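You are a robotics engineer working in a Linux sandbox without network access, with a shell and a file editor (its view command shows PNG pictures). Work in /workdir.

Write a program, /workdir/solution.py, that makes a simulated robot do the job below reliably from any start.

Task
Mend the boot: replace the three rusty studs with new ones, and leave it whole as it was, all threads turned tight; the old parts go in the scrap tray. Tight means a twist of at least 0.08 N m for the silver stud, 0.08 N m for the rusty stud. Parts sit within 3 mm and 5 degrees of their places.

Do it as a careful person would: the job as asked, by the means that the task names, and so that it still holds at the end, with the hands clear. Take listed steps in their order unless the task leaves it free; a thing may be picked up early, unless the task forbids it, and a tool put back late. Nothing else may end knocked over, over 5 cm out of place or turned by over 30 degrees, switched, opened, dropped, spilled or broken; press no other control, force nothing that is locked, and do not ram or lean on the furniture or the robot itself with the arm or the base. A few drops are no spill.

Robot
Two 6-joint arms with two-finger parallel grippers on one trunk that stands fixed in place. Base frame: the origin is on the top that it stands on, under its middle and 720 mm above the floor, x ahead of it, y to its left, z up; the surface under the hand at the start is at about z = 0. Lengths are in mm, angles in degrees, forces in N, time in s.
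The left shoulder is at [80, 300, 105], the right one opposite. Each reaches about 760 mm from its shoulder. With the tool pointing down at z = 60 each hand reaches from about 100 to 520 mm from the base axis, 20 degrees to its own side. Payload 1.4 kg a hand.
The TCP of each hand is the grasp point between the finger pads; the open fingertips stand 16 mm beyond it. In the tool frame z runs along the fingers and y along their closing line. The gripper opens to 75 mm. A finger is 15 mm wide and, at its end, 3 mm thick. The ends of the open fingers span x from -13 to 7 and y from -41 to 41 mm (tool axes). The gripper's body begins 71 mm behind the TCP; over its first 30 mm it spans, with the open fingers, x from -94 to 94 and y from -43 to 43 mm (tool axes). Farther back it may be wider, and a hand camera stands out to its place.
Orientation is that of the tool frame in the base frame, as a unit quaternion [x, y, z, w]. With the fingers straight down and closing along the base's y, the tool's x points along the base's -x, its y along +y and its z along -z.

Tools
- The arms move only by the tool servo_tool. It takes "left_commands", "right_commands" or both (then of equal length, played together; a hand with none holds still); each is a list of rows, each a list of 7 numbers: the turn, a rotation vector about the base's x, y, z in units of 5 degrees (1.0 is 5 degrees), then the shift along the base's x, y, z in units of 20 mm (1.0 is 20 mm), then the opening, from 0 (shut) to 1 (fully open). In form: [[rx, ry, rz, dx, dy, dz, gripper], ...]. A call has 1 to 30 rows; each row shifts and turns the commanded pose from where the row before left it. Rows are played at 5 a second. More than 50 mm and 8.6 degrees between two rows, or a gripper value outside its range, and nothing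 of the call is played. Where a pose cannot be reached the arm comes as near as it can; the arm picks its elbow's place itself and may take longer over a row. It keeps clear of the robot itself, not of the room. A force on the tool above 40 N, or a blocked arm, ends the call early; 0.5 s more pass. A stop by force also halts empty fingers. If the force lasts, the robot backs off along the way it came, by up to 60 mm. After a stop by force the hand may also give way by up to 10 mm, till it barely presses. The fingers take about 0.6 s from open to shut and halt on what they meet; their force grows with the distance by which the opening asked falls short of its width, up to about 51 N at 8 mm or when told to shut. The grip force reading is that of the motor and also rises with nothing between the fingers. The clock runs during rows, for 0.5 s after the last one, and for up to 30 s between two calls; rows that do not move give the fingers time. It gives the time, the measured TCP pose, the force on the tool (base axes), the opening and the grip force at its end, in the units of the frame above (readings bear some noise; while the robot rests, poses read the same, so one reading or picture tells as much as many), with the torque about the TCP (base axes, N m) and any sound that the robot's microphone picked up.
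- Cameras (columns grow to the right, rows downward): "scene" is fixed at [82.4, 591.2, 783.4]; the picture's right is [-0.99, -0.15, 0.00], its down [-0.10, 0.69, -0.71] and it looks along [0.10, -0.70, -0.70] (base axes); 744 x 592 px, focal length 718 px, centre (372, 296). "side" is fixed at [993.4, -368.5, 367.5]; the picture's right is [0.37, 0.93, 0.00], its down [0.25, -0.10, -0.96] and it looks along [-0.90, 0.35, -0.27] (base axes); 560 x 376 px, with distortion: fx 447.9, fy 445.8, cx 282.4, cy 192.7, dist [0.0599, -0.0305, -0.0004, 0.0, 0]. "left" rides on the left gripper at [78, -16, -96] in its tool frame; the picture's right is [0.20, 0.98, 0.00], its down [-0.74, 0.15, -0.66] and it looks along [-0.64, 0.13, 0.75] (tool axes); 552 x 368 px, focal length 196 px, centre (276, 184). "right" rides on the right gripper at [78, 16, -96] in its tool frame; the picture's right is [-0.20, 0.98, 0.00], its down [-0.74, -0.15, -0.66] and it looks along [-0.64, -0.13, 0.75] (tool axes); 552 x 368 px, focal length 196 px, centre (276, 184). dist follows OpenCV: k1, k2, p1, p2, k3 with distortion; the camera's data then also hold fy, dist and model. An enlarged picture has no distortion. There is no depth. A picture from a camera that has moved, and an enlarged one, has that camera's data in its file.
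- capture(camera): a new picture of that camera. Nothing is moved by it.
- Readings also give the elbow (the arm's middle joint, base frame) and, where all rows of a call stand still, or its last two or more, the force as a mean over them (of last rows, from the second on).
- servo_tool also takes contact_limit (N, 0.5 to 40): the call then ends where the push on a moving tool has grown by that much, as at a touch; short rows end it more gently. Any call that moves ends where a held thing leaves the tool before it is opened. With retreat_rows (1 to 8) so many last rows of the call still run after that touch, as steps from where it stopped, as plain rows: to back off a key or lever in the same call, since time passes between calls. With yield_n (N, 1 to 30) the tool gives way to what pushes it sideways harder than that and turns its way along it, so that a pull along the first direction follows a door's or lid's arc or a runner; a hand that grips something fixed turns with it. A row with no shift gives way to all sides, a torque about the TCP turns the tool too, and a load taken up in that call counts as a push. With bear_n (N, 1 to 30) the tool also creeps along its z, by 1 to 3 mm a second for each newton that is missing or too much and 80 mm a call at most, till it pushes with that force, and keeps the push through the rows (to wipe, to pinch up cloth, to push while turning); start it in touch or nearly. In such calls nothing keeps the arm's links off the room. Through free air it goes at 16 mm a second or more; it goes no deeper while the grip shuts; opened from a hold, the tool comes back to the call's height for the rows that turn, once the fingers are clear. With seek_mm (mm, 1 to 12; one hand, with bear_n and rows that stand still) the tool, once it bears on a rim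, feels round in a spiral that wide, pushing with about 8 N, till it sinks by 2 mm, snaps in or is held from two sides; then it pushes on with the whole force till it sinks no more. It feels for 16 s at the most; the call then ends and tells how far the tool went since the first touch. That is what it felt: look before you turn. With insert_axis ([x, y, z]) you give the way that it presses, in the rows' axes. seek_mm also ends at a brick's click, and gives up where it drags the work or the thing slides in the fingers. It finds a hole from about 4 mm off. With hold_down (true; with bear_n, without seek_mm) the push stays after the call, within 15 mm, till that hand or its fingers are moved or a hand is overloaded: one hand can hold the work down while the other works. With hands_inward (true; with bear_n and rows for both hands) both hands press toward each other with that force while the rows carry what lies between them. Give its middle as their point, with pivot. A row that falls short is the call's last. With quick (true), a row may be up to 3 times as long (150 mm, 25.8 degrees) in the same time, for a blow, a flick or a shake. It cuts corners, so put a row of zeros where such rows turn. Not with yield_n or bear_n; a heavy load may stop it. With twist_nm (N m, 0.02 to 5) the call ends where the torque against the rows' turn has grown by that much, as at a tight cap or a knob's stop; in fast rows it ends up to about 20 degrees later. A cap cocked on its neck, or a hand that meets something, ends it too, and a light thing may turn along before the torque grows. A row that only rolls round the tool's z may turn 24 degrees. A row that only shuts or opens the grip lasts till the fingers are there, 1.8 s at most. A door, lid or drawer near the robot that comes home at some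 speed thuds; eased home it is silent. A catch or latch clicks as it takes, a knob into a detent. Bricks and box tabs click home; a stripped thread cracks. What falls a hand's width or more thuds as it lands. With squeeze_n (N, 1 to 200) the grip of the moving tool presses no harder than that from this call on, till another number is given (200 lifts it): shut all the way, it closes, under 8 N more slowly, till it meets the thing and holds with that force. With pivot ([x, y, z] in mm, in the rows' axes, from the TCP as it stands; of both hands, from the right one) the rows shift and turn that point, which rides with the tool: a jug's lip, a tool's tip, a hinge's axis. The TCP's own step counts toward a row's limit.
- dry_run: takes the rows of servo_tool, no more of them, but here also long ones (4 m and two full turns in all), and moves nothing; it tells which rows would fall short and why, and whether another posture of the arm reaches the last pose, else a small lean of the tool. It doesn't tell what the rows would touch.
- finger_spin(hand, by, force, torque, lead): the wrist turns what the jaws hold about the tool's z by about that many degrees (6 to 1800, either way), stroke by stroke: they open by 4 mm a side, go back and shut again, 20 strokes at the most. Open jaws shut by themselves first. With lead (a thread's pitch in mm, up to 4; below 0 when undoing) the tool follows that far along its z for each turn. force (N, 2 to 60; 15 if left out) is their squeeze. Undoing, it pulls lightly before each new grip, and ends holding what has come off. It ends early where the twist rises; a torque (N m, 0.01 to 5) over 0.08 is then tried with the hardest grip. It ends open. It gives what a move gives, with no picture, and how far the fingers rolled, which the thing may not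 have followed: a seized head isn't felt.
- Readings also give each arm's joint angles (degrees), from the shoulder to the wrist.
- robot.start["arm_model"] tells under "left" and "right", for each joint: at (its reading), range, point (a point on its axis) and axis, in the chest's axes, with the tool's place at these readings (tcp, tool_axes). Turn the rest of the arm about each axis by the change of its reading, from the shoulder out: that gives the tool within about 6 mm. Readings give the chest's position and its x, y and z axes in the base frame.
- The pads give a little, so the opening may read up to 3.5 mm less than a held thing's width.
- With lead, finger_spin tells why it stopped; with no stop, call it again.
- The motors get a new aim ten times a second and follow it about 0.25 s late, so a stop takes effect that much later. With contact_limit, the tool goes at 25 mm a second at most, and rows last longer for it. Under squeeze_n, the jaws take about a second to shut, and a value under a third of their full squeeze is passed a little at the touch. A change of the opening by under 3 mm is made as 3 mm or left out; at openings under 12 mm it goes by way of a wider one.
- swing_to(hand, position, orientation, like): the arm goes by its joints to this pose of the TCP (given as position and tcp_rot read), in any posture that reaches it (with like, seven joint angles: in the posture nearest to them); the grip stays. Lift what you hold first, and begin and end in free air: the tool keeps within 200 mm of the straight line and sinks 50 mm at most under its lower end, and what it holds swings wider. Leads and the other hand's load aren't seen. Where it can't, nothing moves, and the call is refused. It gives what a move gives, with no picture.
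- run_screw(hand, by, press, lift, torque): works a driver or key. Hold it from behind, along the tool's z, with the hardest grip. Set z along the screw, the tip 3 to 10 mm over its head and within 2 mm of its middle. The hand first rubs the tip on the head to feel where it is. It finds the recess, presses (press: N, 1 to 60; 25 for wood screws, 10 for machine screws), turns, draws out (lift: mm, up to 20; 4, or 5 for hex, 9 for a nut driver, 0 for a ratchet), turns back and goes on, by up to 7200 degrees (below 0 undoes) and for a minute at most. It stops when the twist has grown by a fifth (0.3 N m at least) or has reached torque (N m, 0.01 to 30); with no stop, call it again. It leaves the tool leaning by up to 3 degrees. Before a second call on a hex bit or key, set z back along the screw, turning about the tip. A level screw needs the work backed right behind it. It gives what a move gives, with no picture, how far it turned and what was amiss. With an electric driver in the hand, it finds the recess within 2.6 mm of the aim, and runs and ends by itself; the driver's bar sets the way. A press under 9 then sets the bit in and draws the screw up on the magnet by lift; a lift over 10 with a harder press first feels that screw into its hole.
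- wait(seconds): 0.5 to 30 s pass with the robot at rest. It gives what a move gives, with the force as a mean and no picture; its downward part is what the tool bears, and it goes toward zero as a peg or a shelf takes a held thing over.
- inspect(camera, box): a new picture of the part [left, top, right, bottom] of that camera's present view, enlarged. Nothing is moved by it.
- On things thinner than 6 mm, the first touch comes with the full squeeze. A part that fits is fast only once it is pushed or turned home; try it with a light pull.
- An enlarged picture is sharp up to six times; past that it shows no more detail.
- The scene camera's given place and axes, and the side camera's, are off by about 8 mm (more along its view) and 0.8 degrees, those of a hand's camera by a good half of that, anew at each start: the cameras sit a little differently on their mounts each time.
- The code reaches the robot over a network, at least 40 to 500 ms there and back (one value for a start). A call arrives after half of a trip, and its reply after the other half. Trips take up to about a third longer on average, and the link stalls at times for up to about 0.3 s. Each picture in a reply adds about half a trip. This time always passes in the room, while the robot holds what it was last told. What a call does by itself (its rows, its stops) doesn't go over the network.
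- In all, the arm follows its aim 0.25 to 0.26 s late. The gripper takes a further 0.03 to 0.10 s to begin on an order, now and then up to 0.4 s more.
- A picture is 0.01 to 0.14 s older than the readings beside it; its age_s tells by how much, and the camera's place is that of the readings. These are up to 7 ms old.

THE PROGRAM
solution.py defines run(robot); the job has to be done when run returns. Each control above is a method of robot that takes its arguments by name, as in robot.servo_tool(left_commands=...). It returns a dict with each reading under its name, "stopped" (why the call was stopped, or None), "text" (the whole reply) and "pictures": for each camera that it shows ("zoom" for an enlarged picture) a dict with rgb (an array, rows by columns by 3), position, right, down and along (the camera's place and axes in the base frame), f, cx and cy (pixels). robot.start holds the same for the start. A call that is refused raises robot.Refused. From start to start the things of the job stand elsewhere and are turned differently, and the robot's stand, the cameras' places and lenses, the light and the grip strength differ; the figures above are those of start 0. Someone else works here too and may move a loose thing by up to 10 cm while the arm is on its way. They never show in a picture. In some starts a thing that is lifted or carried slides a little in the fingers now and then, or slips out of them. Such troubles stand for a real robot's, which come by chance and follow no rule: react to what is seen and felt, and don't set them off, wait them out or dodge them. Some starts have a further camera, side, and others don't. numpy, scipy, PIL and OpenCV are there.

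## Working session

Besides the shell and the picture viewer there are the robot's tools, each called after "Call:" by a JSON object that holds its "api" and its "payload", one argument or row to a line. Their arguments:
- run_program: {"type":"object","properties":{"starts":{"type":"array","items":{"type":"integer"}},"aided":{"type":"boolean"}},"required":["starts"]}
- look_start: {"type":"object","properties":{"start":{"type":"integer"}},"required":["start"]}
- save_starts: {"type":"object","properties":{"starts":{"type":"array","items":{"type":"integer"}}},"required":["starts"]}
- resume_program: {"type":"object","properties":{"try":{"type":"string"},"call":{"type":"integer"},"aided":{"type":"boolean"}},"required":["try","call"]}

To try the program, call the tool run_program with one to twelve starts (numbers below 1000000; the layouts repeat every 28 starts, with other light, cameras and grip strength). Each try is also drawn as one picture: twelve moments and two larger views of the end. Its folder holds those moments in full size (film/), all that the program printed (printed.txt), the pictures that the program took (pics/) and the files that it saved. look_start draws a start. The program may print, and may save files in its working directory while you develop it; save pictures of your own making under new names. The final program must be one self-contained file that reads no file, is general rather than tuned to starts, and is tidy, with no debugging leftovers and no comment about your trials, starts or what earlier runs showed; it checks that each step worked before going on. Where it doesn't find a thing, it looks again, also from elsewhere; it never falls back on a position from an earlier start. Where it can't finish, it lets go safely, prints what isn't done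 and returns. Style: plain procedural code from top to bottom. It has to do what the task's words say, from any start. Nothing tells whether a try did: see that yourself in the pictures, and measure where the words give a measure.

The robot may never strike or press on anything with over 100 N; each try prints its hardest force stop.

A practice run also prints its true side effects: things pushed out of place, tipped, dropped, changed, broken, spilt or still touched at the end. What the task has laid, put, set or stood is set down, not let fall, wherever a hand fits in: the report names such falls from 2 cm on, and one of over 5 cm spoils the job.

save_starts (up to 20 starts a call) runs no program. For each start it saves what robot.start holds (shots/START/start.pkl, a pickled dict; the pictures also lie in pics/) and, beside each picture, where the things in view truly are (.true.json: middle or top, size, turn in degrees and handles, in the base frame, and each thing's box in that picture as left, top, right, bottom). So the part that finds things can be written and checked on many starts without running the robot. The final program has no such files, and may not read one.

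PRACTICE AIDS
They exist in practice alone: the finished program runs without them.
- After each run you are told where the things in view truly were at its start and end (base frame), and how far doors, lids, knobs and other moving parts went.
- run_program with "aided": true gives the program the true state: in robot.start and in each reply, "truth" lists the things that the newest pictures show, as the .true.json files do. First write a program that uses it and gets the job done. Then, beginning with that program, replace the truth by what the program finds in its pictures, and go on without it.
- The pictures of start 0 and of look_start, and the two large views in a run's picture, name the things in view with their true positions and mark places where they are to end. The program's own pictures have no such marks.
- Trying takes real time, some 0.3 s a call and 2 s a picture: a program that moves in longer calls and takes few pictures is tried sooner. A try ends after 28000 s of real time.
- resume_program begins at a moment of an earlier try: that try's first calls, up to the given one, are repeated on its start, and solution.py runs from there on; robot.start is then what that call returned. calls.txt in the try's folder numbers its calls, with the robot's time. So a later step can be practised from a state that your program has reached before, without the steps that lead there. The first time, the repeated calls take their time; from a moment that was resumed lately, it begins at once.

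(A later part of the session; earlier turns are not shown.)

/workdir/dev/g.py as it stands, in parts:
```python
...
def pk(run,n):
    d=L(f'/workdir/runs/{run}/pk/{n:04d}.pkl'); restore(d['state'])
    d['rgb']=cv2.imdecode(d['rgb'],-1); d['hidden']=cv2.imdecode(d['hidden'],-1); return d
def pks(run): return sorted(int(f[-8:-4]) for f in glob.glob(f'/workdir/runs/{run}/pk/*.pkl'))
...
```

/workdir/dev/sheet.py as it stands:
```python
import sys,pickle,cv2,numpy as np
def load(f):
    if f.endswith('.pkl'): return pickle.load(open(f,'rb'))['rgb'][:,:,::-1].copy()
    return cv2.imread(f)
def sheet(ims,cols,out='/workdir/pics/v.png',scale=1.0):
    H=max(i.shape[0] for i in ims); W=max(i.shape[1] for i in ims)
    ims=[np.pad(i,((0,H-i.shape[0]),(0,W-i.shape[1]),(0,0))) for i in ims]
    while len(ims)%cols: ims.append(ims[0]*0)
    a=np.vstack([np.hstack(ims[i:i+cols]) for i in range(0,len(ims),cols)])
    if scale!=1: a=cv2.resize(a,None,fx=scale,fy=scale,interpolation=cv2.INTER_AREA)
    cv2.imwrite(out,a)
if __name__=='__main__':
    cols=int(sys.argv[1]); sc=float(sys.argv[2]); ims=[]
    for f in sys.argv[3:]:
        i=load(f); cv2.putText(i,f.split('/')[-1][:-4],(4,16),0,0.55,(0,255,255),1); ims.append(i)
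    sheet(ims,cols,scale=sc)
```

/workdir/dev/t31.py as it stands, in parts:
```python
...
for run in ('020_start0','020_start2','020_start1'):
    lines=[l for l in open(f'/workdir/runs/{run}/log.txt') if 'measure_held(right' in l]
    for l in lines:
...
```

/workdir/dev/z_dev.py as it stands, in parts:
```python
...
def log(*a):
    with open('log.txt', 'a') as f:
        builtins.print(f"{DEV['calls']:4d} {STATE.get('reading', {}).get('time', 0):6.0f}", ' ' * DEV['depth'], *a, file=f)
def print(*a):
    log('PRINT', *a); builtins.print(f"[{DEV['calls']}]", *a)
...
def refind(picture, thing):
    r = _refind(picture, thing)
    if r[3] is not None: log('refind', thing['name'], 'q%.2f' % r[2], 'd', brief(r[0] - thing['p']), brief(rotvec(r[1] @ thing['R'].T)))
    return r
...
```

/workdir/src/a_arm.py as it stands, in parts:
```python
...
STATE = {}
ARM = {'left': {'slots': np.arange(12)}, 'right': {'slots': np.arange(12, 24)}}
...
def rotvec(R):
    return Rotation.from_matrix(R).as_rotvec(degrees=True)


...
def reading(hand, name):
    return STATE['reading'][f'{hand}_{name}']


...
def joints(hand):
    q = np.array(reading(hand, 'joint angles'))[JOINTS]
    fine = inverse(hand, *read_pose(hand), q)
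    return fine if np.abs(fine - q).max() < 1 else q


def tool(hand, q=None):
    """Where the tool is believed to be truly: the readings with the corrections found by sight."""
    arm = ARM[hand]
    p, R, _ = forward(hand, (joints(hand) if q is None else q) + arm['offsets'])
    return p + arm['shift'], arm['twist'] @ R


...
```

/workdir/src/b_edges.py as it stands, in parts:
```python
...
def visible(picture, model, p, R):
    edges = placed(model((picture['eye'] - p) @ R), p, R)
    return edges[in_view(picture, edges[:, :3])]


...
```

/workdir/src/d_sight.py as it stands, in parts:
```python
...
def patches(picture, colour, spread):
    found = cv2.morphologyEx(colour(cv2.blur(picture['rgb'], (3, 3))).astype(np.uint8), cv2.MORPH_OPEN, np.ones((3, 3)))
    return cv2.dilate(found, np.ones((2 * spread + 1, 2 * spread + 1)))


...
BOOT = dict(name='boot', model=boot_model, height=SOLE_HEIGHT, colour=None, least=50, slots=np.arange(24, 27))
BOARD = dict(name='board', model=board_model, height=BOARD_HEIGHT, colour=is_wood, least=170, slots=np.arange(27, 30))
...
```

```bash
cd /workdir && cat src/h_carrying.py src/i_job.py
```

```text
# ---------------------------------------------------------------- carrying studs
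# Only a grip aslant from the dome's side lets the hand, leaning the other way, hold a stud upright. Where there is no
# room for that grip, the stud is first taken from above and laid down where there is.

ASLANT = np.array([1.0, 0, 12.5])   # where the hexagon's middle is in a slanting grip


def finger_tips(R, width):
    """Height of the lowest fingertip over the TCP."""
    return (np.array([[x, side * (width / 2 + 3), 16] for x in (-6, 6) for side in (-1, 1)]) @ R[2]).min()


def slanting_grips(p, axis):
    rise = np.degrees(np.arcsin(np.clip(axis[2], -1, 1)))
    turns = [((47 - slant) / 3, facing(heading(axis), rise - slant)) for slant in (47, 44, 41, 39)]
    return [(cost, p - R @ ASLANT, R, OPEN) for cost, R in turns]


def upright_grips(p, axis, floor):
    """Grips from above at every yaw; those with the dome toward the camera, upright and well open cost least."""
    options = []
    for turn in range(0, 360, 15):
        for lean, sideways in ((0, 0), (12, 0), (-12, 0), (25, 0), (-25, 0), (0, 12), (0, -12)):
            R = spin(heading(axis) + turn) @ rot([sideways, -lean, 0]) @ DOWN
            ahead, behind = extent(axis, R[:, 1]), extent(axis, -R[:, 1])
            middle = p + axis * [1, 1, 0] + R[:, 1] * ((ahead - behind) / 2 - axis * [1, 1, 0] @ R[:, 1])
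            for play in (7, 4):
                width = round(ahead + behind + 2 * play)
                depth = min(12.5, (floor + 3.5 - middle[2] - finger_tips(R, width)) / -R[2, 2])
                cost = min(3.0, abs(turn - 180) / 10, 1.5 + abs(wrap(turn)) / 10) + abs(lean) / 12 + abs(sideways) / 6 + (7 - play) * 0.7
                options.append((cost, middle - depth * R[:, 2], R, width))
    return options


def plan_grip(stud, near=None):
    """The best grip on a lying stud, if possible with the tool's axes near these; for a new stud, a slanting one where there is room."""
    floor, axis, high = ground(stud['p']), stud['R'][:, 2], UP * np.clip(stud['high'], -5, 5)
    options = upright_grips(stud['p'] - high, axis, floor)
    if not stud['rusty']:
        options += [(cost - (11 if 'laid' in stud else 7), *rest) for cost, *rest in slanting_grips(stud['p'] - high, axis)]
    if near is not None:
        options = [(cost + min(3.0, np.linalg.norm(rotvec(R @ near.T)) / 10), p, R, width) for cost, p, R, width in options]
    grip = choose('right', options, floor, studs=stud['neighbours'], rise=20) or choose('right', options, floor, rise=10)
    if not grip:
        raise Trouble('there is no room to grip a stud')
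    return grip[0] + high, grip[1], grip[2]


def look_again(stud, span):
    """The stud's pose from where the hand is now."""
    seen = lying_stud(stud['p'], stud['R'], span)
    if seen['rusty'] != stud['rusty'] or seen['quality'] < (0.28 if np.linalg.norm(seen['p'] - stud['p']) < 6 else 0.36):
        raise Trouble('a stud is not where it was seen')
    return dict(stud, **seen)


def floor_spots(picture):
    return stud_spots(picture, 13, False)[:8] + stud_spots(picture, 13, True)[:3]


def pick_up(stud):
    """Takes a lying stud with the right hand, looking at it anew from lower and lower down."""
    STATE['tried'].append(stud['p'])
    if 'laid' not in stud:
        hover('right', stud['p'])
        picture = survey()
        stud = look_again(stud, 25)
        stud['neighbours'] = [spot for spot in floor_spots(picture) if np.linalg.norm(spot - stud['p']) > 20]
    p, R, width = plan_grip(stud)
    open_to('right', width)
    height = None
    for _ in range(5):
        if height is None:
            height = 40
            travel('right', p + UP * height, R)
            survey()
        stud = look_again(stud, 14 if height < 40 else 20)
        p, R, width = plan_grip(stud, R)
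        p_now, R_now = tool('right')
        if np.linalg.norm((p - p_now)[:2]) > 18 or np.linalg.norm(rotvec(R @ R_now.T)) > 20:
            height = None
        elif height > 20:
            height = 20
            move('right', p + UP * height, R, speed=12)
        else:
            break
    else:
        raise Trouble('no grip on a stud could be settled on')
    open_to('right', width)
    move('right', p + 14 * UP, R, speed=10)
    settle('right', p + 14 * UP + R @ ON_HEX, R, ON_HEX, 1.3, 3)
    move('right', p, R, speed=4, free=False)
    if tool('right')[0][2] > p[2] + 2:
        move('right', p - 2 * UP, R, speed=4, free=False)
    if tool('right')[0][2] > p[2] + 3.5:
        raise Trouble('the fingers met something beside a stud')
    if shut('right', 25) < 12:
        raise Trouble('the fingers missed a stud')
    note_held(stud['p'], stud['R'])
    move('right', tool('right')[0] + 24 * UP, R, speed=8)
    measure_held()


def lowered(place, R):
    """The tool position that has the held stud over a place, with it or the fingers on the floor there, and the stud's fall from it."""
    middle, axes = STATE['held']
    bottom = R[2] @ middle - extent(R @ axes[:, 2], -UP)
    fall = max(0.0, bottom - finger_tips(R, 24))
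    return place - R @ middle * [1, 1, 0] + UP * (fall - bottom), fall


def let_go():
    """Opens the fingers round a stud that has been set down and lifts them clear. Returns the stud's pose."""
    pose = held_pose()
    open_to('right', reading('right', 'grip_width') + 11)
    STATE['held'] = None
    p, R = tool('right')
    move('right', p + 26 * UP, R, speed=8)
    return pose


def set_down(p, R):
    """Lowers the held stud toward a tool pose until the floor stops it, and lets go. Returns the stud's pose."""
    held_pose()
    move('right', p + 8 * UP, R, speed=12)
    for height in np.arange(3, -22, -3.5):
        before = tool('right')[0][2]
        move('right', p + UP * height, R, speed=4, free=False)
        if tool('right')[0][2] > max(before - 1.2, p[2] + height + 3):
            move('right', tool('right')[0] - UP, R, free=False)
            return let_go()
    raise Trouble('the floor was not felt under a stud')


def stations(picture, spots):
    """Free places near the right arm's foot and on the rack."""
    places = [np.r_[POSTS[-1][:2], 0] + spin(yaw) @ [distance, 0, 0] for distance in (135, 165, 195, 225) for yaw in range(-60, 41, 20)]
    places = [p for p in places if outside_box(p, BOARD, 0, BOARD_HALF) > 25 and outside_box(p, BOOT, 0, LAST_HALF) > 60]
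    places += [BOARD['p'] + BOARD['R'] @ np.r_[RACK_MIDDLE + [x, 0], RACK_HEIGHT] for x in (-62, -25, 25, 62)]
    return [p for p in places if in_view(picture, p) and outside_box(p, TRAY, 0, TRAY_HALF) > 25
            and all(np.linalg.norm((p - spot)[:2]) > 40 for spot in spots)]


def plan_laying(places, spots):
    """The tool pose that lays the held stud level on one of the places, if possible so that it can be taken aslant."""
    axis = DOWN @ STATE['held'][1][:, 2]
    level = spin(-heading(axis)) @ turn_onto(axis, axis * [1, 1, 0] + [1e-3, 0, 0]) @ DOWN
    turns = [(cost + abs(sideways) / 10, rot([sideways, -rise, 0]) @ level)
             for cost, rise in ((0, 3), (3, 20), (9, -20), (11, -38)) for sideways in (0, 15, -15)] + [(16, spin(-heading(axis)) @ DOWN)]
    options, away = [], np.arange(84, 277, 12)
    for place in places:
        yaws = bearing('right', place) + away
        grips = [choose('right', slanting_grips(place + 8.5 * UP, spin(yaw)[:, 0]), place[2], studs=spots, rise=20) for yaw in yaws]
        merits = np.array([grip[3] if grip else -6 for grip in grips])
        merits = np.minimum(merits, np.convolve(np.pad(merits, 1, constant_values=-6), [0.35, 0.3, 0.35], 'valid')) - abs(away - 180) / 60
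        for yaw, merit in zip(yaws, merits):
            for cost, R in turns:
                p, fall = lowered(place, spin(yaw) @ R)
                options.append((cost + fall - merit, p, spin(yaw) @ R, OPEN))
    pose = choose('right', options, BOARD_HEIGHT + RACK_HEIGHT, studs=spots, rise=15)
    if not pose:
        raise Trouble('there is no room to lay a stud down')
    return pose[:2]


def lay_down():
    """Lays the held stud down near the right arm's foot, and returns it as it is seen to lie."""
    travel('right', *aloft('right', -10, 140))
    picture = survey()
    spots = floor_spots(picture)
    measure_held()
    p, R = plan_laying(stations(picture, spots), spots)
    travel('right', p + 35 * UP, R)
    survey()
    p, R = set_down(p, R)
    return look_again(dict(p=p, R=R, rusty=False, laid=True, neighbours=spots), 22)


def plan_standing(k):
    """The tool's axes with which the right hand can stand its stud in a seat's hole, or None."""
    middle, axes = STATE['held']
    upright = turn_onto(DOWN @ axes[:, 2], UP) @ DOWN
    if upright[2, 2] > -0.55 or upright[2] @ middle - TIP > finger_tips(upright, 17) - 1.5:
        return None
    turns = [spin(yaw + 90 - heading(upright[:, 1])) @ upright for yaw in range(0, 360, 8)]
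    options = [(abs(wrap(heading(R[:, 1]) - 90 - bearing('right', seat(k)))) / 45, seat(k, TIP) - R @ middle, R, OPEN) for R in turns]
    pose = choose('right', options, SOLE_HEIGHT, k, rise=8)
    return pose and pose[1]


def stand_in_hole(k):
    """Sets the held stud upright in a seat's hole, and lets go once the hole is felt and seen to hold it."""
    view('right', BOOT, SEATS[k])
    measure_held()
    R = plan_standing(k)
    if R is None:
        raise Trouble('the stud sits badly in the fingers')
    travel('right', seat(k, TIP + 28) - R @ STATE['held'][0], R)
    for height, aside in ((12, None), (5, 0), (5, 0), (5, 1.5), (5, -1.5)):
        sight_boot('right')
        if not measure_held():
            raise Trouble('the stud in the fingers is not seen clearly')
        middle, axes = STATE['held']
        R = turn_onto(held_pose()[1][:, 2], UP) @ tool('right')[1]
        if R[2, 2] > -0.52:
            raise Trouble('the stud has turned in the fingers')
        tip, along = middle - TIP * axes[:, 2], np.cross(R[:, 1], UP)
        move('right', seat(k, height) - R @ tip, R, speed=8)
        if aside is None:
            continue
        sight_boot('right')
        target = seat(k) + aside * R[:, 1]
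        settle('right', target + 2.5 * UP, R, tip, 1.0, 3)
        ends = []
        for shift in (0, 4, -5, 5):
            move('right', target + shift * along - 2.5 * UP - R @ tip, R, speed=2.5, free=False)
            ends.append(tool('right')[0])
        move('right', (ends[-1] + ends[-2]) / 2 - 1.5 * UP, R, free=False)
        sight_boot('right')
        if measure_held() and np.linalg.norm(ends[-1] - ends[-2]) < 4:
            p, axes = held_pose()
            error = p - TIP * axes[:, 2] - seat(k)
            if abs(error @ R[:, 1]) < 1.2 and abs(error @ along) < 2.5 and error[2] < 1.2:
                STATE['seats'][k] = 'loose'
                let_go()
                return
        move('right', seat(k, 6) - R @ tip, R, speed=8)
    raise Trouble('the stud did not find its hole')


def draw_out(k):
    """Takes the stud that stands loose in a seat's hole with the right hand."""
    view('right', BOOT, SEATS[k])
    stud = seated_stud('right', k) or dict(flats=0.0)
    options = [(abs(wrap(yaw - stud['flats'], 60)) / 10 + lean / 20, *on_stud(k, yaw, lean, THREAD - lean / 24), OPEN)
               for yaw in bearing('right', seat(k)) + np.arange(-40, 41, 5) for lean in range(0, 46, 5)]
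    grip = choose('right', options, SOLE_HEIGHT, k, rise=10)
    if not grip:
        raise Trouble('the old stud is out of reach')
    p, R = (grip[0] - BOOT['p']) @ BOOT['R'], BOOT['R'].T @ grip[1]
    open_to('right', OPEN)
    travel('right', grip[0] + 26 * UP, grip[1])
    for height in (12, 0):
        sight_boot('right')
        move('right', BOOT['p'] + BOOT['R'] @ p + UP * height, BOOT['R'] @ R, speed=8)
    settle('right', BOOT['p'] + BOOT['R'] @ (p + R @ ON_HEX), BOOT['R'] @ R, ON_HEX, 1.3, 2)
    if shut('right', 30) < 14 or not comes_out(k):
        raise Trouble('the old stud did not come out')


def view_tray():
    """Brings the right hand high above the tray. Returns the places of the rusty studs in it."""
    for _ in range(4):
        hover('right', TRAY['p'], 15)
        picture = survey()
        if not spot_tray(picture):
            find(TRAY)
        elif np.linalg.norm((TRAY['p'] - tool('right')[0])[:2]) < 50:
            places, colours, seen = top_view(picture, TRAY['p'] - UP * (TRAY_DEPTH - LYING_HEIGHT), 100, 1.0)
            rust = (is_rust(colours) & seen & (outside_box(places, TRAY, 0, TRAY_HALF) < 0)).astype(np.uint8)
            _, _, sizes, middles = cv2.connectedComponentsWithStats(cv2.morphologyEx(rust, cv2.MORPH_OPEN, np.ones((3, 3))))
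            return [places[int(y), int(x)] for (x, y), area in zip(middles[1:], sizes[1:, 4]) for _ in range(int(area / 330 + 0.7))]
    raise Trouble('the scrap tray is not where it was seen')


def put_in_tray():
    """Sets the held stud down on a free part of the tray's floor."""
    others = view_tray()
    measure_held()
    floor, yaw, options = TRAY['p'] - UP * TRAY_DEPTH, bearing('right', TRAY['p']), []
    for place in floor + grid(TRAY['R'].T[:2], [40, 20], [20, 20]):
        cost = sum(max(0.0, 45 - np.linalg.norm((place - other)[:2])) / 3 for other in others) + np.linalg.norm(place - floor) / 50
        for turn in (0, 40, -40):
            for lean in (0, 12, 25):
                p, fall = lowered(place, facing(yaw + turn, lean))
                options.append((cost + fall / 2 + (abs(turn) + 2 * lean) / 40, p, facing(yaw + turn, lean), OPEN))
    pose = choose('right', options, floor[2], studs=others)
    if not pose:
        raise Trouble('the scrap tray is out of reach')
    p, R = pose[:2]
    travel('right', p + 60 * UP, R)
    if share_of(look('right'), is_green, np.r_[(p + R @ STATE['held'][0])[:2], floor[2]], 18) < 0.7:
        raise Trouble('the scrap tray has been moved')
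    set_down(p, R)


# ---------------------------------------------------------------- the job


def get_bearings():
    """Finds the boot, its rusty studs, the board and the tray."""
    find(BOOT)
    shares = np.full(len(SEATS), np.nan)
    for k in (4, 3, 5, 2, 1, 0):
        if np.isnan(shares[k]):
            picture = view('right', BOOT, SEATS[k])
            for j in range(len(SEATS)):
                if in_view(picture, seat(j, 10) + 8 * BALL).all():
                    shares[j] = share_of(picture, is_rust, seat(j, 10), 5)
    if np.isnan(shares).any() or (shares > 0.3).sum() != WORN:
        raise Trouble('the rusty studs are not seen clearly')
    STATE['seats'] = ['rusty' if share > 0.3 else 'silver' for share in shares]
    find(BOARD)
    view('right', BOARD, np.r_[RACK_MIDDLE, 0])
    find(TRAY)
    survey()


def take_out(k):
    """Brings the stud of a seat into the tray."""
    if STATE['seats'][k] != 'empty':
        unscrew(k)
    if STATE['seats'][k] != 'empty':
        draw_out(k)
    if holding():
        put_in_tray()


def gather_scrap(count):
    """Sees that so many rusty studs are in the tray, and fetches any that fell on the way."""
    for _ in range(count + 1):
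        if not holding():
            missing = count - len(view_tray())
            if missing <= 0:
                return
            pick_up(find_loose(True, missing))
        put_in_tray()
    raise Trouble('a rusty stud is missing from the tray')


def put_in(k):
    """Fetches a new stud and screws it tight into a seat."""
    if STATE['seats'][k] == 'empty':
        if not holding():
            pick_up(find_loose(False, STATE['seats'].count('empty')))
        for _ in range(4):
            held_pose()
            if plan_standing(k) is not None:
                break
            pick_up(lay_down())
        stand_in_hole(k)
    screw_in(k)


def attempt(step, *arguments, tries=5):
    """Runs a step until it works, with the hands made free in between. Tells whether it worked."""
    for _ in range(tries):
        try:
            for hand in ARM:
                if ARM[hand]['opening'] == 0 and not (hand == 'right' and holding()):
                    open_to(hand, OPEN)
            step(*arguments)
            return True
        except Trouble as trouble:
            print(f'{step.__name__}: {trouble}')
    return False


def clear_hands():
    if holding():
        lay_down()
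    for hand in ARM:
        if not ARM[hand]['parked']:
            park(hand)


def run(robot):
    STATE.update(robot=robot, reading=robot.start, seats=['unknown'] * len(SEATS), spread=FIRST_SPREAD.copy(), held=None, cups=[], tried=[])
    for hand in ARM:
        set_up_arm(hand)
        calibrate_camera(hand)
    undone = []
    if attempt(get_bearings):
        worn = [k for k, state in enumerate(STATE['seats']) if state == 'rusty']
        emptied = []
        for k in worn:
            attempt(take_out, k)
            if STATE['seats'][k] == 'empty':
                emptied.append(k)
                attempt(gather_scrap, len(emptied), tries=3)
            else:
                undone.append(f'the rusty stud of seat {k + 1} is not out')
        undone += [f'seat {k + 1} has no tight new stud' for k in emptied if not attempt(put_in, k, tries=8)]
        if not attempt(gather_scrap, len(emptied), tries=2):
            undone.append('a rusty stud is not in the tray')
    else:
        undone.append('the boot, board or tray was not found')
    attempt(clear_hands)
    print('Not done: ' + '; '.join(undone) if undone else 'The boot is mended.')
```

```bash
cd /workdir && cat dev/z_dev.py dev/g.py dev/v.py dev/lg.sh; ls runs
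```

```text
# ======== development only ========
import pickle, builtins, time, os, functools, traceback
np.set_printoptions(precision=1, suppress=True, linewidth=220)
DEV = dict(calls=0, depth=0, truth={}, t0=time.time())
def log(*a):
    with open('log.txt', 'a') as f:
        builtins.print(f"{DEV['calls']:4d} {STATE.get('reading', {}).get('time', 0):6.0f}", ' ' * DEV['depth'], *a, file=f)
def print(*a):
    log('PRINT', *a); builtins.print(f"[{DEV['calls']}]", *a)
def _plain(x):
    if isinstance(x, dict): return {k: _plain(v) for k, v in x.items() if k not in ('robot', 'reading') and not (isinstance(k, tuple) and k[0] == 'gradient')}
    if callable(x): return ('FUNC', x.__name__)
    return x
def _live(x):
    if isinstance(x, dict): return {k: _live(v) for k, v in x.items()}
    if isinstance(x, tuple) and len(x) == 2 and isinstance(x[0], str) and x[0] == 'FUNC': return globals()[x[1]]
    return x
def snapshot():
    return dict(_plain(dict(STATE=STATE, ARM=ARM, BOOT=BOOT, BOARD=BOARD, TRAY=TRAY)), reading={k: v for k, v in STATE['reading'].items() if k not in ('pictures', 'arm_model')})
def save_state():
    os.makedirs('st', exist_ok=True); pickle.dump(snapshot(), open(f"st/{DEV['calls']:04d}.pkl", 'wb'))
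def load_state(robot, run, n):
    d = pickle.load(open(f'/workdir/runs/{run}/st/{n:04d}.pkl', 'rb'))
    for name in ('STATE', 'ARM', 'BOOT', 'BOARD', 'TRAY'): globals()[name].update(_live(d[name]))
    STATE.update(robot=robot, reading=d['reading']); DEV['calls'] = n
def brief(x):
    if isinstance(x, dict):
        if 'rgb' in x: return 'pic'
        if 'name' in x: return x['name']
        if 'greatest' in x and DEV.get('plan') is x: return 'plan'
        if 'greatest' in x: DEV['plan'] = x
        return '{' + ' '.join(f'{k}={brief(v)}' for k, v in x.items() if k not in ('neighbours',)) + '}'
    if isinstance(x, np.ndarray) and x.shape == (3, 3): return f'<y{heading(x[:, 1]) - 90:.0f} z{np.round(x[:, 2], 2).tolist()}>'.replace(', ', ',')
    if isinstance(x, np.ndarray): return str(np.round(x, 1).tolist()).replace(', ', ',') if x.size < 13 else f'arr{x.shape}'
    if isinstance(x, (list, tuple)): return '(' + ', '.join(brief(v) for v in x) + ')' if len(x) < 9 else f'list{len(x)}'
    if isinstance(x, (float, np.floating)): return f'{x:.2f}'
    return getattr(x, '__name__', str(x))
def show(h, tag=''):
    r = STATE['reading']; p, R = tool(h)
    return f"{tag} {h[0]} {brief(p)} {brief(R)} F{r[h + '_force']} Tz{r[h + '_wrist_torque'][2]} w{r[h + '_grip_width']} g{r[h + '_finger_force']} {r.get('stopped') or ''}"
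def true_stud(p):
    T = [t for t in DEV['truth'].get('now', []) if t['name'].endswith(' stud')]
    if not T: return ''
    t = min(T, key=lambda t: np.linalg.norm(np.array(t['centre']) - p))
    if np.linalg.norm(np.array(t['centre']) - p) > 30: return 'TRUE none'
    return f"TRUE {t['name'][:-5]} {t['centre']} yaw{t['yaw']} tilt{t['tilt']} z{t['foot_top_z']}"
_call = call
def call(name, **k):
    try: r = _call(name, **k)
    except Trouble:
        log('REFUSED', name); raise
    DEV['calls'] += 1
    if r.get('truth'): DEV['truth']['now'] = r['truth']
    if r.get('stopped'): log('STOP', r['stopped'][:150])
    snd = [s for s in r.get('text', '').split('\n') if 'sound' in s.lower() or 'heard' in s.lower()]
    if snd: log('SOUND', snd)
    return r
_look = look
def look(hand, *a, **k):
    pic = _look(hand, *a, **k); os.makedirs('pk', exist_ok=True)
    d = _plain(pic); d['rgb'] = cv2.imencode('.png', pic['rgb'])[1]; d['hidden'] = cv2.imencode('.png', pic['hidden'])[1]
    pickle.dump(dict(d, hand=hand, state=snapshot(), truth=DEV['truth'].get('now')), open(f"pk/{DEV['calls']:04d}.pkl", 'wb'))
    return pic
def trace(name, enter=False, after=None, save=False):
    if name not in globals(): return
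    f = globals()[name]
    @functools.wraps(f)
    def g(*a, **k):
        head = f"{name}({', '.join(brief(x) for x in a)})"
        if save: save_state()
        if enter: log('>', head); DEV['depth'] += 1
        t = time.process_time()
        try: r = f(*a, **k)
        finally:
            if enter: DEV['depth'] -= 1
        t = time.process_time() - t
        if not enter or r is not None: log(('< ' + name) if enter else head, '=', brief(r), after(r, *a) if after else '', f'cpu{t:.0f}' if t > 1.5 and not enter else '')
        return r
    globals()[name] = g
for _n in 'get_bearings take_out gather_scrap put_in clear_hands unscrew screw_in stand_in_hole draw_out put_in_tray pick_up lay_down find_loose'.split(): trace(_n, True, save=True)
for _n in 'view_tray begin_strokes holds_twist find set_down'.split(): trace(_n, True)
for _n in 'calibrate_camera plan_grip plan_laying plan_standing'.split(): trace(_n)
trace('spot_tray', after=lambda r, *a: brief(TRAY['p']))
trace('lying_stud', after=lambda r, *a: true_stud(r['p']))
trace('seated_stud', after=lambda r, h, k: true_stud(seat(k, 6)))
trace('measure_held', after=lambda r: brief(STATE['held']) + ' world ' + brief(held_pose()) + true_stud(held_pose()[0]))
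trace('comes_out', after=lambda r, k: show('right', '->'))
trace('roll', after=lambda r, plan, *a: show(plan['hand'], '->'))
for _n in 'go_over move shut settle'.split(): trace(_n, after=lambda r, h, *a: show(h, '->'))
trace('stroke', after=lambda r, plan, *a: 'out%.2f ' % plan['out'] + true_stud(seat(plan['k'], 6)))
_refind = refind
def refind(picture, thing):
    r = _refind(picture, thing)
    if r[3] is not None: log('refind', thing['name'], 'q%.2f' % r[2], 'd', brief(r[0] - thing['p']), brief(rotvec(r[1] @ thing['R'].T)))
    return r
_spot_cup = spot_cup
def spot_cup(picture):
    n = brief(STATE['cups']); _spot_cup(picture)
    if n != brief(STATE['cups']): log('cups', brief(STATE['cups']))
_run = run
def run(robot):
    try: main(robot)
    except Exception:
        log(traceback.format_exc()); builtins.print(traceback.format_exc()[-700:])
    save_state(); log('END real', round(time.time() - DEV['t0']), 'cpu', round(time.process_time()))
main = _run
import sys,glob,json,pickle,time; sys.path.insert(0,'/workdir/dev')
from sheet import sheet
for f in sorted(glob.glob('/workdir/src/[a-y]_*.py')): exec(compile(open(f).read(), f, 'exec'))
np.set_printoptions(precision=2, suppress=True, linewidth=200)
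def L(f): return pickle.load(open(f,'rb'))
def truth(s):
    T={}
    for f in glob.glob(f'/workdir/shots/{s}/pics/*.true.json'):
        d=json.load(open(f)); d=d if isinstance(d,list) else d.get('things',d)
        for t in d:
            if 'centre' in t: T[(t['name'],tuple(t['centre']))]=t
    return list(T.values())
def setup(s):
    STATE['reading']=L(f'/workdir/shots/{s}/start.pkl')
    for h in ARM: set_up_arm(h)
    T=truth(s)
    for thing,name in ((BOOT,'football boot'),(BOARD,'stud board'),(TRAY,'scrap tray')):
        t=([t for t in T if t['name']==name] or [dict(centre=[900,900],yaw=0)])[0]; thing.update(p=np.r_[t['centre'][:2],thing['height']],R=spin(t['yaw']))
    STATE.update(held=None,seats=['rusty','silver','silver','rusty','rusty','silver'],cups=[],tried=[],spread=FIRST_SPREAD.copy())
    return T
def draw(pic, E, im=None, col=(0, 255, 0), k=1):
    if im is None:
        im = (255 * (pic['rgb'][:, :, ::-1] / 255.) ** 0.75).astype(np.uint8)
        if k != 1: im = cv2.resize(im, None, fx=k, fy=k, interpolation=cv2.INTER_CUBIC)
    for u in project(pic, E[:, :3]) * k: cv2.circle(im, (int(u[0]), int(u[1])), 1 if k > 1 else 0, col, -1)
    return im
def _live(x):
    if isinstance(x, dict): return {k: _live(v) for k, v in x.items()}
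    if isinstance(x, tuple) and len(x) == 2 and isinstance(x[0], str) and x[0] == 'FUNC': return globals().get(x[1])
    return x
def restore(d):
    for name in ('STATE', 'ARM', 'BOOT', 'BOARD', 'TRAY'): globals()[name].update(_live(d[name]))
    STATE['reading']=d['reading']
def load_st(run,n): restore(L(f'/workdir/runs/{run}/st/{n:04d}.pkl'))
def pk(run,n):
    d=L(f'/workdir/runs/{run}/pk/{n:04d}.pkl'); restore(d['state'])
    d['rgb']=cv2.imdecode(d['rgb'],-1); d['hidden']=cv2.imdecode(d['hidden'],-1); return d
def pks(run): return sorted(int(f[-8:-4]) for f in glob.glob(f'/workdir/runs/{run}/pk/*.pkl'))
def bgr(pic,text=''):
    im=(255 * (pic['rgb'][:, :, ::-1] / 255.) ** 0.75).astype(np.uint8); cv2.putText(im,str(text),(4,16),0,0.55,(0,255,255),1); return im
S19 = (2, 8, 9, 10, 12, 15, 16, 21, 23, 26)
# usage: v.py run cols scale n n n ...   (draws boot/board edges as believed on whole pictures)
from g import *
run,cols,sc=sys.argv[1],int(sys.argv[2]),float(sys.argv[3]); ims=[]
for n in sys.argv[4:]:
    pic=pk(run,int(n.rstrip('bBh'))); im=bgr(pic,n)
    if n[-1]=='b': draw(pic,visible(pic,boot_model,BOOT['p'],BOOT['R']),im)
    if n[-1]=='B':
        p,R,q,_=refind(pic,BOARD); draw(pic,visible(pic,board_model,p,R),im)
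    if n[-1]=='h':
        measure_held.__globals__['look']=lambda *a: pic
        measure_held(); draw(pic,visible(pic,stud_model,*held_pose()),im)
    ims.append(im)
sheet(ims,cols,scale=sc)
#!/bin/bash
# lg.sh run from to [exclude-regex]
awk -v a=$2 -v b=$3 '$1>=a && $1<=b || $1 !~ /^[0-9]+$/' /workdir/runs/$1/log.txt | grep -Ev "${4:-go_over|settle\(|stroke\(}" | sed -E 's/ +/ /g; s/= None //; s/quality=/q/; s/rusty=/r/g; s/(move|go_over)\((right|left), /\1(/; s/(pick_up|plan_grip|lying_stud)\(.*\) =/\1 =/; s/\.0([],])/\1/g' | cut -c1-${W:-200}
002_start1
004_start0
005_start0
006_start1
007_start3
008_start0
008_start3
009_start0
010_start0
011_start0
012_start0
013_start0
013_start1
014_start0
015_start0
015_start1
015_start2
016_start0
017_start0
018_start0
019_start10
019_start12
019_start15
019_start16
019_start2
019_start21
019_start23
019_start26
019_start8
019_start9
020_start0
020_start1
020_start2
021_start1
021_start12
021_start2
021_start23
021_start3
021_start8
022_start2
```

```bash
cd /workdir && python3 dev/v.py 021_start3 3 1.0 337B 349B 352B 356B 340B; W=200 dev/lg.sh 021_start3 330 365 'settle\(|stroke\(|roll\('
```

```text
 330 559 go_over([427.3,-232.6,181], <y10 z[0,0,-1]>) -> r [427.5,-233.6,181.2] <y10 z[0.21,0.04,-0.98]> F[-1.4, -0.5, -2] Tz0.0 w16.2 g34.5 
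 331 559 spot_tray(pic) = True [442.1,-230.4,12.6] 
 331 559 spot_tray(pic) = True [442.1,-230.4,12.6] 
 331 559 < view_tray = ([465.1,-222.4,3.6]) 
 332 559 measure_held() = True ([-0.5,0,9.9], <y-90 z[-0.02,-0,-1]>) world ([430,-233.1,171.7], <y-260 z[-0.18,-0.03,0.98]>)TRUE rusty [423, -237, 181] yaw71.0 tilt12 z[167, 196] 
 332 559 PRINT gather_scrap: the scrap tray is out of reach
 332 559 > gather_scrap(3)
 332 559 > put_in_tray()
 332 559 > view_tray()
 333 561 go_over([427.3,-233.1,181], <y10 z[0,0,-1]>) -> r [429.9,-233.5,181.7] <y10 z[0.21,0.04,-0.98]> F[-1.5, -0.8, 0.3] Tz-0.01 w16.2 g34.4 
 334 561 spot_tray(pic) = True [442.4,-230.3,12.7] 
 334 561 spot_tray(pic) = True [442.3,-230.3,12.8] 
 334 561 < view_tray = ([465.3,-223.3,3.8]) 
 335 561 measure_held() = True ([-0.6,0,9.8], <y-90 z[-0.01,0,-1]>) world ([432.5,-233,172.3], <y-260 z[-0.2,-0.04,0.98]>)TRUE rusty [425, -237, 182] yaw71.0 tilt12 z[167, 197] 
 335 561 PRINT gather_scrap: the scrap tray is out of reach
 335 561 > put_in(0)
 335 561 plan_standing(0) 
 335 561 > lay_down()
 336 566 go_over([197.9,-324.3,181], <y-10 z[0,0,-1]>) -> r [203.3,-324.7,184.5] <y-10 z[0.21,-0.04,-0.98]> F[1.2, -0.1, 1.5] Tz-0.06 w16.2 g34.2 
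 337 566 refind board q0.63 d [1.9,-1.2,-1] [0.5,-0.3,-0.7]
 337 566 spot_tray(pic) = True [422.1,-233.5,26.2] 
 338 566 measure_held() = True ([-0.8,0,10.1], <y-90 z[-0.02,0,-1]>) world ([206.3,-325.4,176.3], <y81 z[-0.19,0.04,0.98]>)TRUE rusty [198, -328, 177] yaw51.0 tilt12 z[162, 192] 
 338 566 plan_laying(list19, list9) = ([142,-443.5,20.6], <y49 z[0,0,-1]>) cpu2
 339 572 go_over([142,-443.5,55.6], <y49 z[0,0,-1]>) -> r [140.6,-442.8,51.5] <y49 z[-0.01,0.01,-1]> F[-1.1, 0.7, 1] Tz0.04 w16.2 g33.9 
 340 572 > set_down([142,-443.5,20.6], <y49 z[0,0,-1]>)
 341 573 move([142,-443.5,28.6], <y49 z[0,0,-1]>) -> r [140.6,-442.2,28.1] <y48 z[-0.01,0.01,-1]> F[-1.2, 0.2, -0.8] Tz0.02 w16.2 g34.3 
 342 574 move([142,-443.5,23.6], <y49 z[0,0,-1]>) -> r [141.1,-442.9,23.3] <y48 z[-0,0,-1]> F[0.8, -0.1, 4.5] Tz0.01 w16.2 g34.1 
 343 575 move([142,-443.5,20.1], <y49 z[0,0,-1]>) -> r [141,-443.2,23.2] <y48 z[-0,0,-1]> F[0.4, 1.8, 10.1] Tz-0.05 w16.2 g34.8 
 344 576 move([141,-443.2,22.2], <y49 z[0,0,-1]>) -> r [141.2,-443.3,24.1] <y49 z[-0,-0,-1]> F[1.8, -0.2, 1.3] Tz-0.03 w16.2 g34.2 
 346 578 move([140.4,-442.5,47.4], <y49 z[0,-0,-1]>) -> r [141.7,-443.6,48.8] <y49 z[0.01,-0.01,-1]> F[1.1, -1.3, -0.2] Tz0.0 w27.0 g0.1 
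 346 578 < set_down = ([141.7,-442.7,14], <y-221 z[0.01,0.02,1]>) 
 347 578 lying_stud = {p=[142.1,-441.4,13.8] R=<y-221 z[0.01,-0.01,1]> q0.67 high=3.32 rTrue} TRUE rusty [137, -445, 12] yaw109.0 tilt0 z[0, 25] 
 347 578 PRINT put_in: a stud is not where it was seen
 347 578 > put_in(0)
 347 578 > find_loose(False, 3)
 348 582 go_over([200,-300,181], <y0 z[0,0,-1]>) -> r [201.2,-301,179.7] <y-0 z[0.19,0,-0.98]> F[-2.2, -1.1, -2.1] Tz0.01 w27.0 g0.0 
 349 582 refind board q0.62 d [3,0.6,-0.8] [-0.1,-0,0.3]
 349 582 spot_tray(pic) = True [418.9,-233.4,26.6] 
 349 582 cups ([311.2,-464.1,99])
 350 582 lying_stud = {p=[234.3,-283.5,11.3] R=<y1 z[1,0.01,0]> q0.54 high=2.80 rFalse} TRUE silver [232, -287, 9] yaw91.0 tilt90 z[-4, 21] 
 350 582 < find_loose = {p=[234.3,-283.5,11.3] R=<y1 z[1,0.01,0]> q0.54 high=2.80 rFalse} 
 350 582 > pick_up({p=[234.3,-283.5,11.3] R=<y1 z[1,0.01,0]> q0.54 high=2.80 rFalse})
 351 584 go_over([214.4,-285.4,181], <y5 z[0,0,-1]>) -> r [212.9,-285.4,180.3] <y6 z[0.14,0.02,-0.99]> F[0.1, 0.3, -0.4] Tz0.0 w27.0 g0.0 
 352 584 refind board q0.66 d [1,2,-9.1] [2.6,3.9,2]
 352 584 spot_tray(pic) = True [421.8,-234.2,28] 
 352 584 cups ([311.6,-465.1,101])
 353 584 lying_stud = {p=[235.3,-284,11.4] R=<y1 z[1,0.01,0.01]> q0.56 high=2.89 rFalse} TRUE silver [232, -287, 9] yaw91.0 tilt90 z[-4, 21] 
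 353 584 plan_grip = ([238.8,-283.9,23.3], <y1 z[-0.21,-0,-0.98]>, 31) 
 355 588 go_over([238.8,-283.9,63.3], <y1 z[-0.21,-0,-0.98]>) -> r [238.4,-281,62.2] <y1 z[-0.21,-0,-0.98]> F[0.2, -0.5, 0.9] Tz0.05 w31.0 g0.0 
 356 588 refind board q0.70 d [4.4,14.9,-16.6] [-0.1,-0.2,-0.2]
 357 588 lying_stud = {p=[225.5,-282.5,19] R=<y0 z[1,0,0]> q0.43 high=10.50 rFalse} TRUE silver [232, -287, 9] yaw91.0 tilt90 z[-4, 21] 
 357 588 plan_grip = ([227.9,-282.5,25.4], <y0 z[-0.21,-0,-0.98]>, 31) 
 358 591 move([227.9,-282.5,45.4], <y0 z[-0.21,-0,-0.98]>) -> r [227.3,-281.8,45.2] <y-0 z[-0.21,0,-0.98]> F[0.4, -0.2, 1.3] Tz0.02 w31.0 g0.0 
 359 591 lying_stud = {p=[224.3,-283.2,21.5] R=<y-0 z[1,-0,0.01]> q0.51 high=12.99 rFalse} TRUE silver [232, -287, 9] yaw91.0 tilt90 z[-4, 21] 
 359 591 plan_grip = ([226.2,-283.2,25.4], <y-0 z[-0.21,0,-0.98]>, 31) 
 361 595 move([226.2,-283.2,39.4], <y-0 z[-0.21,0,-0.98]>) -> r [226.9,-282.8,39.3] <y0 z[-0.2,-0,-0.98]> F[0.3, 0.2, 1] Tz0.0 w31.0 g0.1 
 362 596 move([226.2,-283.2,25.4], <y-0 z[-0.21,0,-0.98]>) -> r [227.8,-282.9,29.7] <y0 z[-0.21,0,-0.98]> F[0.7, 1, 7] Tz0.01 w31.0 g0.1 
 363 597 move([226.2,-283.2,23.4], <y-0 z[-0.21,0,-0.98]>) -> r [228,-282.8,29.4] <y-0 z[-0.21,0,-0.98]> F[2.3, 0.5, 9.1] Tz-0.01 w31.0 g0.2 
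 363 597 PRINT put_in: the fingers met something beside a stud
 363 597 > put_in(0)
 363 597 > find_loose(False, 3)
 364 600 go_over([200,-300,181], <y0 z[0,0,-1]>) -> r [203.1,-299.9,181.5] <y-0 z[0.13,0,-0.99]> F[1.2, 0.5, -0.7] Tz-0.03 w31.0 g0.1 
 365 600 refind board q0.69 d [8.8,-2.2,-5] [0.6,-0,0]
 365 600 spot_tray(pic) = True [413.3,-229.6,40.2] 
 365 600 cups ([313.2,-468.5,107.1])
```

View /workdir/pics/v.png

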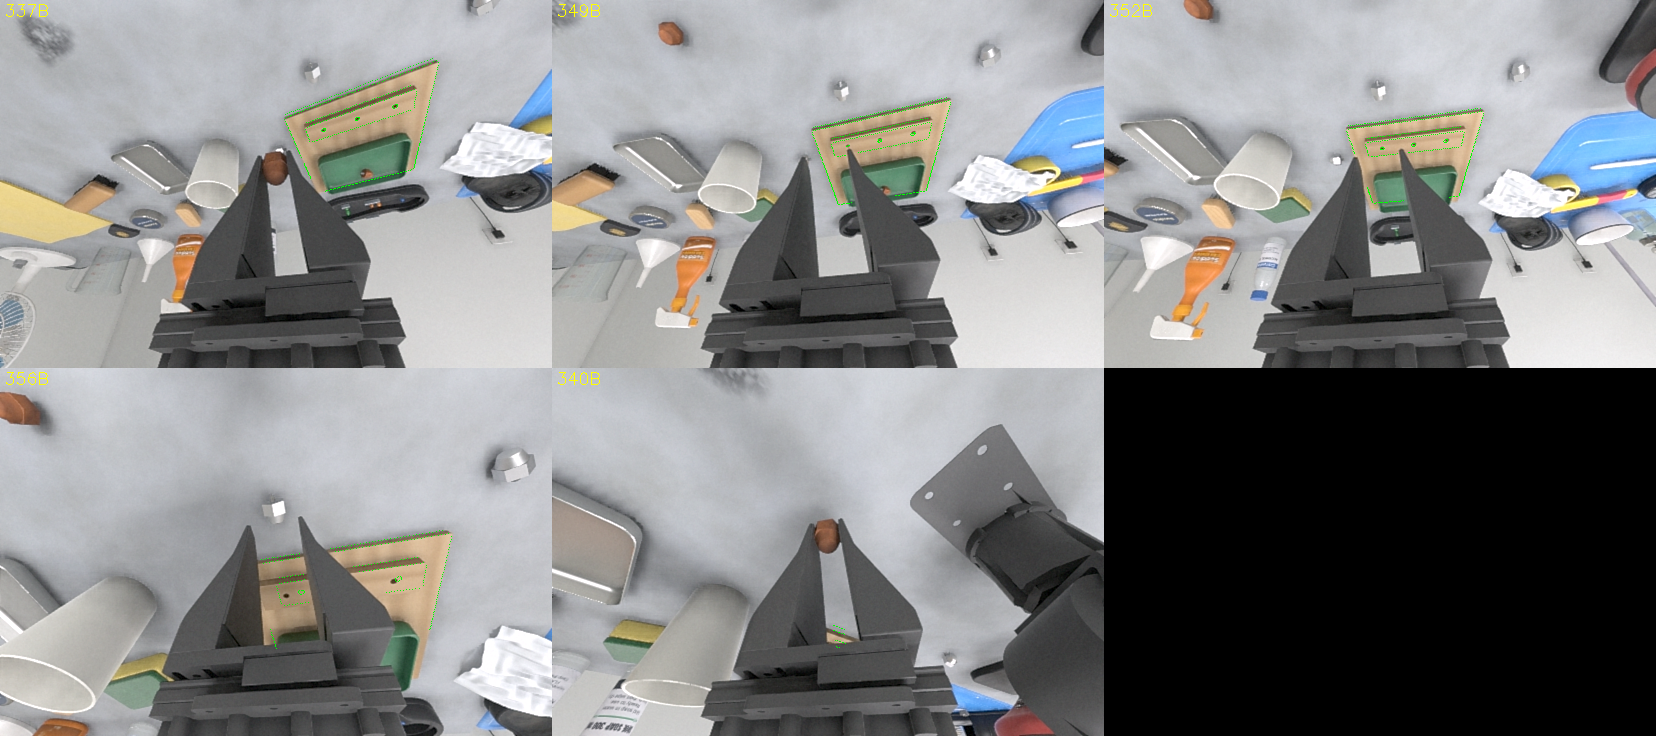

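```bash
cd /workdir && cat > dev/t40.py <<'EOF'
# collect raw sightings of boot/board from a run
from g import *
import re
run=sys.argv[1]
want={}
for l in open(f'/workdir/runs/{run}/log.txt'):
    m=re.match(r'\s*(\d+)\s+\d+\s+refind (\w+) q([\d.]+)',l)
    if m and float(m[3])>0.48: want.setdefault(int(m[1]),[]).append(m[2])
out=[];last=None
for n in pks(run):
    if n not in want: continue
    pic=pk(run,n); hand=pic['hand']
    if hand!='right': continue
    q=joints(hand)
    if want[n]==['boot'] and last is not None and np.abs(q-last)[:4].max()<4 and n%5: continue
    last=q
    for name in want[n]:
        thing=BOOT if name=='boot' else BOARD
        p,R,quality,info=refind(pic,thing)
        if info is None: continue
        P=dict(pic,hidden=pic['hidden']|patches(pic,is_green,4)) if thing is BOARD else pic
        nv=len(visible(P,thing['model'],p,R)); na=len(thing['model']((pic['eye']-p)@R))
        pt,Rt=tool(hand)
        T=[t for t in pic['truth'] or [] if t['name']==('football boot' if name=='boot' else 'stud board')]
        out.append(dict(n=n,name=name,q=q,p=(p-pt)@Rt,R=Rt.T@R,Rt=Rt,info=info,quality=quality,nv=nv,na=na,eye=pic['eye'],true=T[0] if T else None,d=np.r_[p-thing['p'],rotvec(R@thing['R'].T)],held=STATE['held'] is not None,grip=reading(hand,'grip_width')))
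pickle.dump(dict(rows=out,arm=ARM['right']),open(f'/workdir/dev/sight_{run}.pkl','wb'))
print(run,len(out))
EOF
cd dev; (python3 t40.py 021_start1; python3 t40.py 021_start3;python3 t40.py 021_start2) & (python3 t40.py 021_start23; python3 t40.py 021_start8; python3 t40.py 021_start12); wait
```

```text
021_start1 106
021_start23 74
021_start8 36
021_start3 48
021_start2 27
021_start12 47
```

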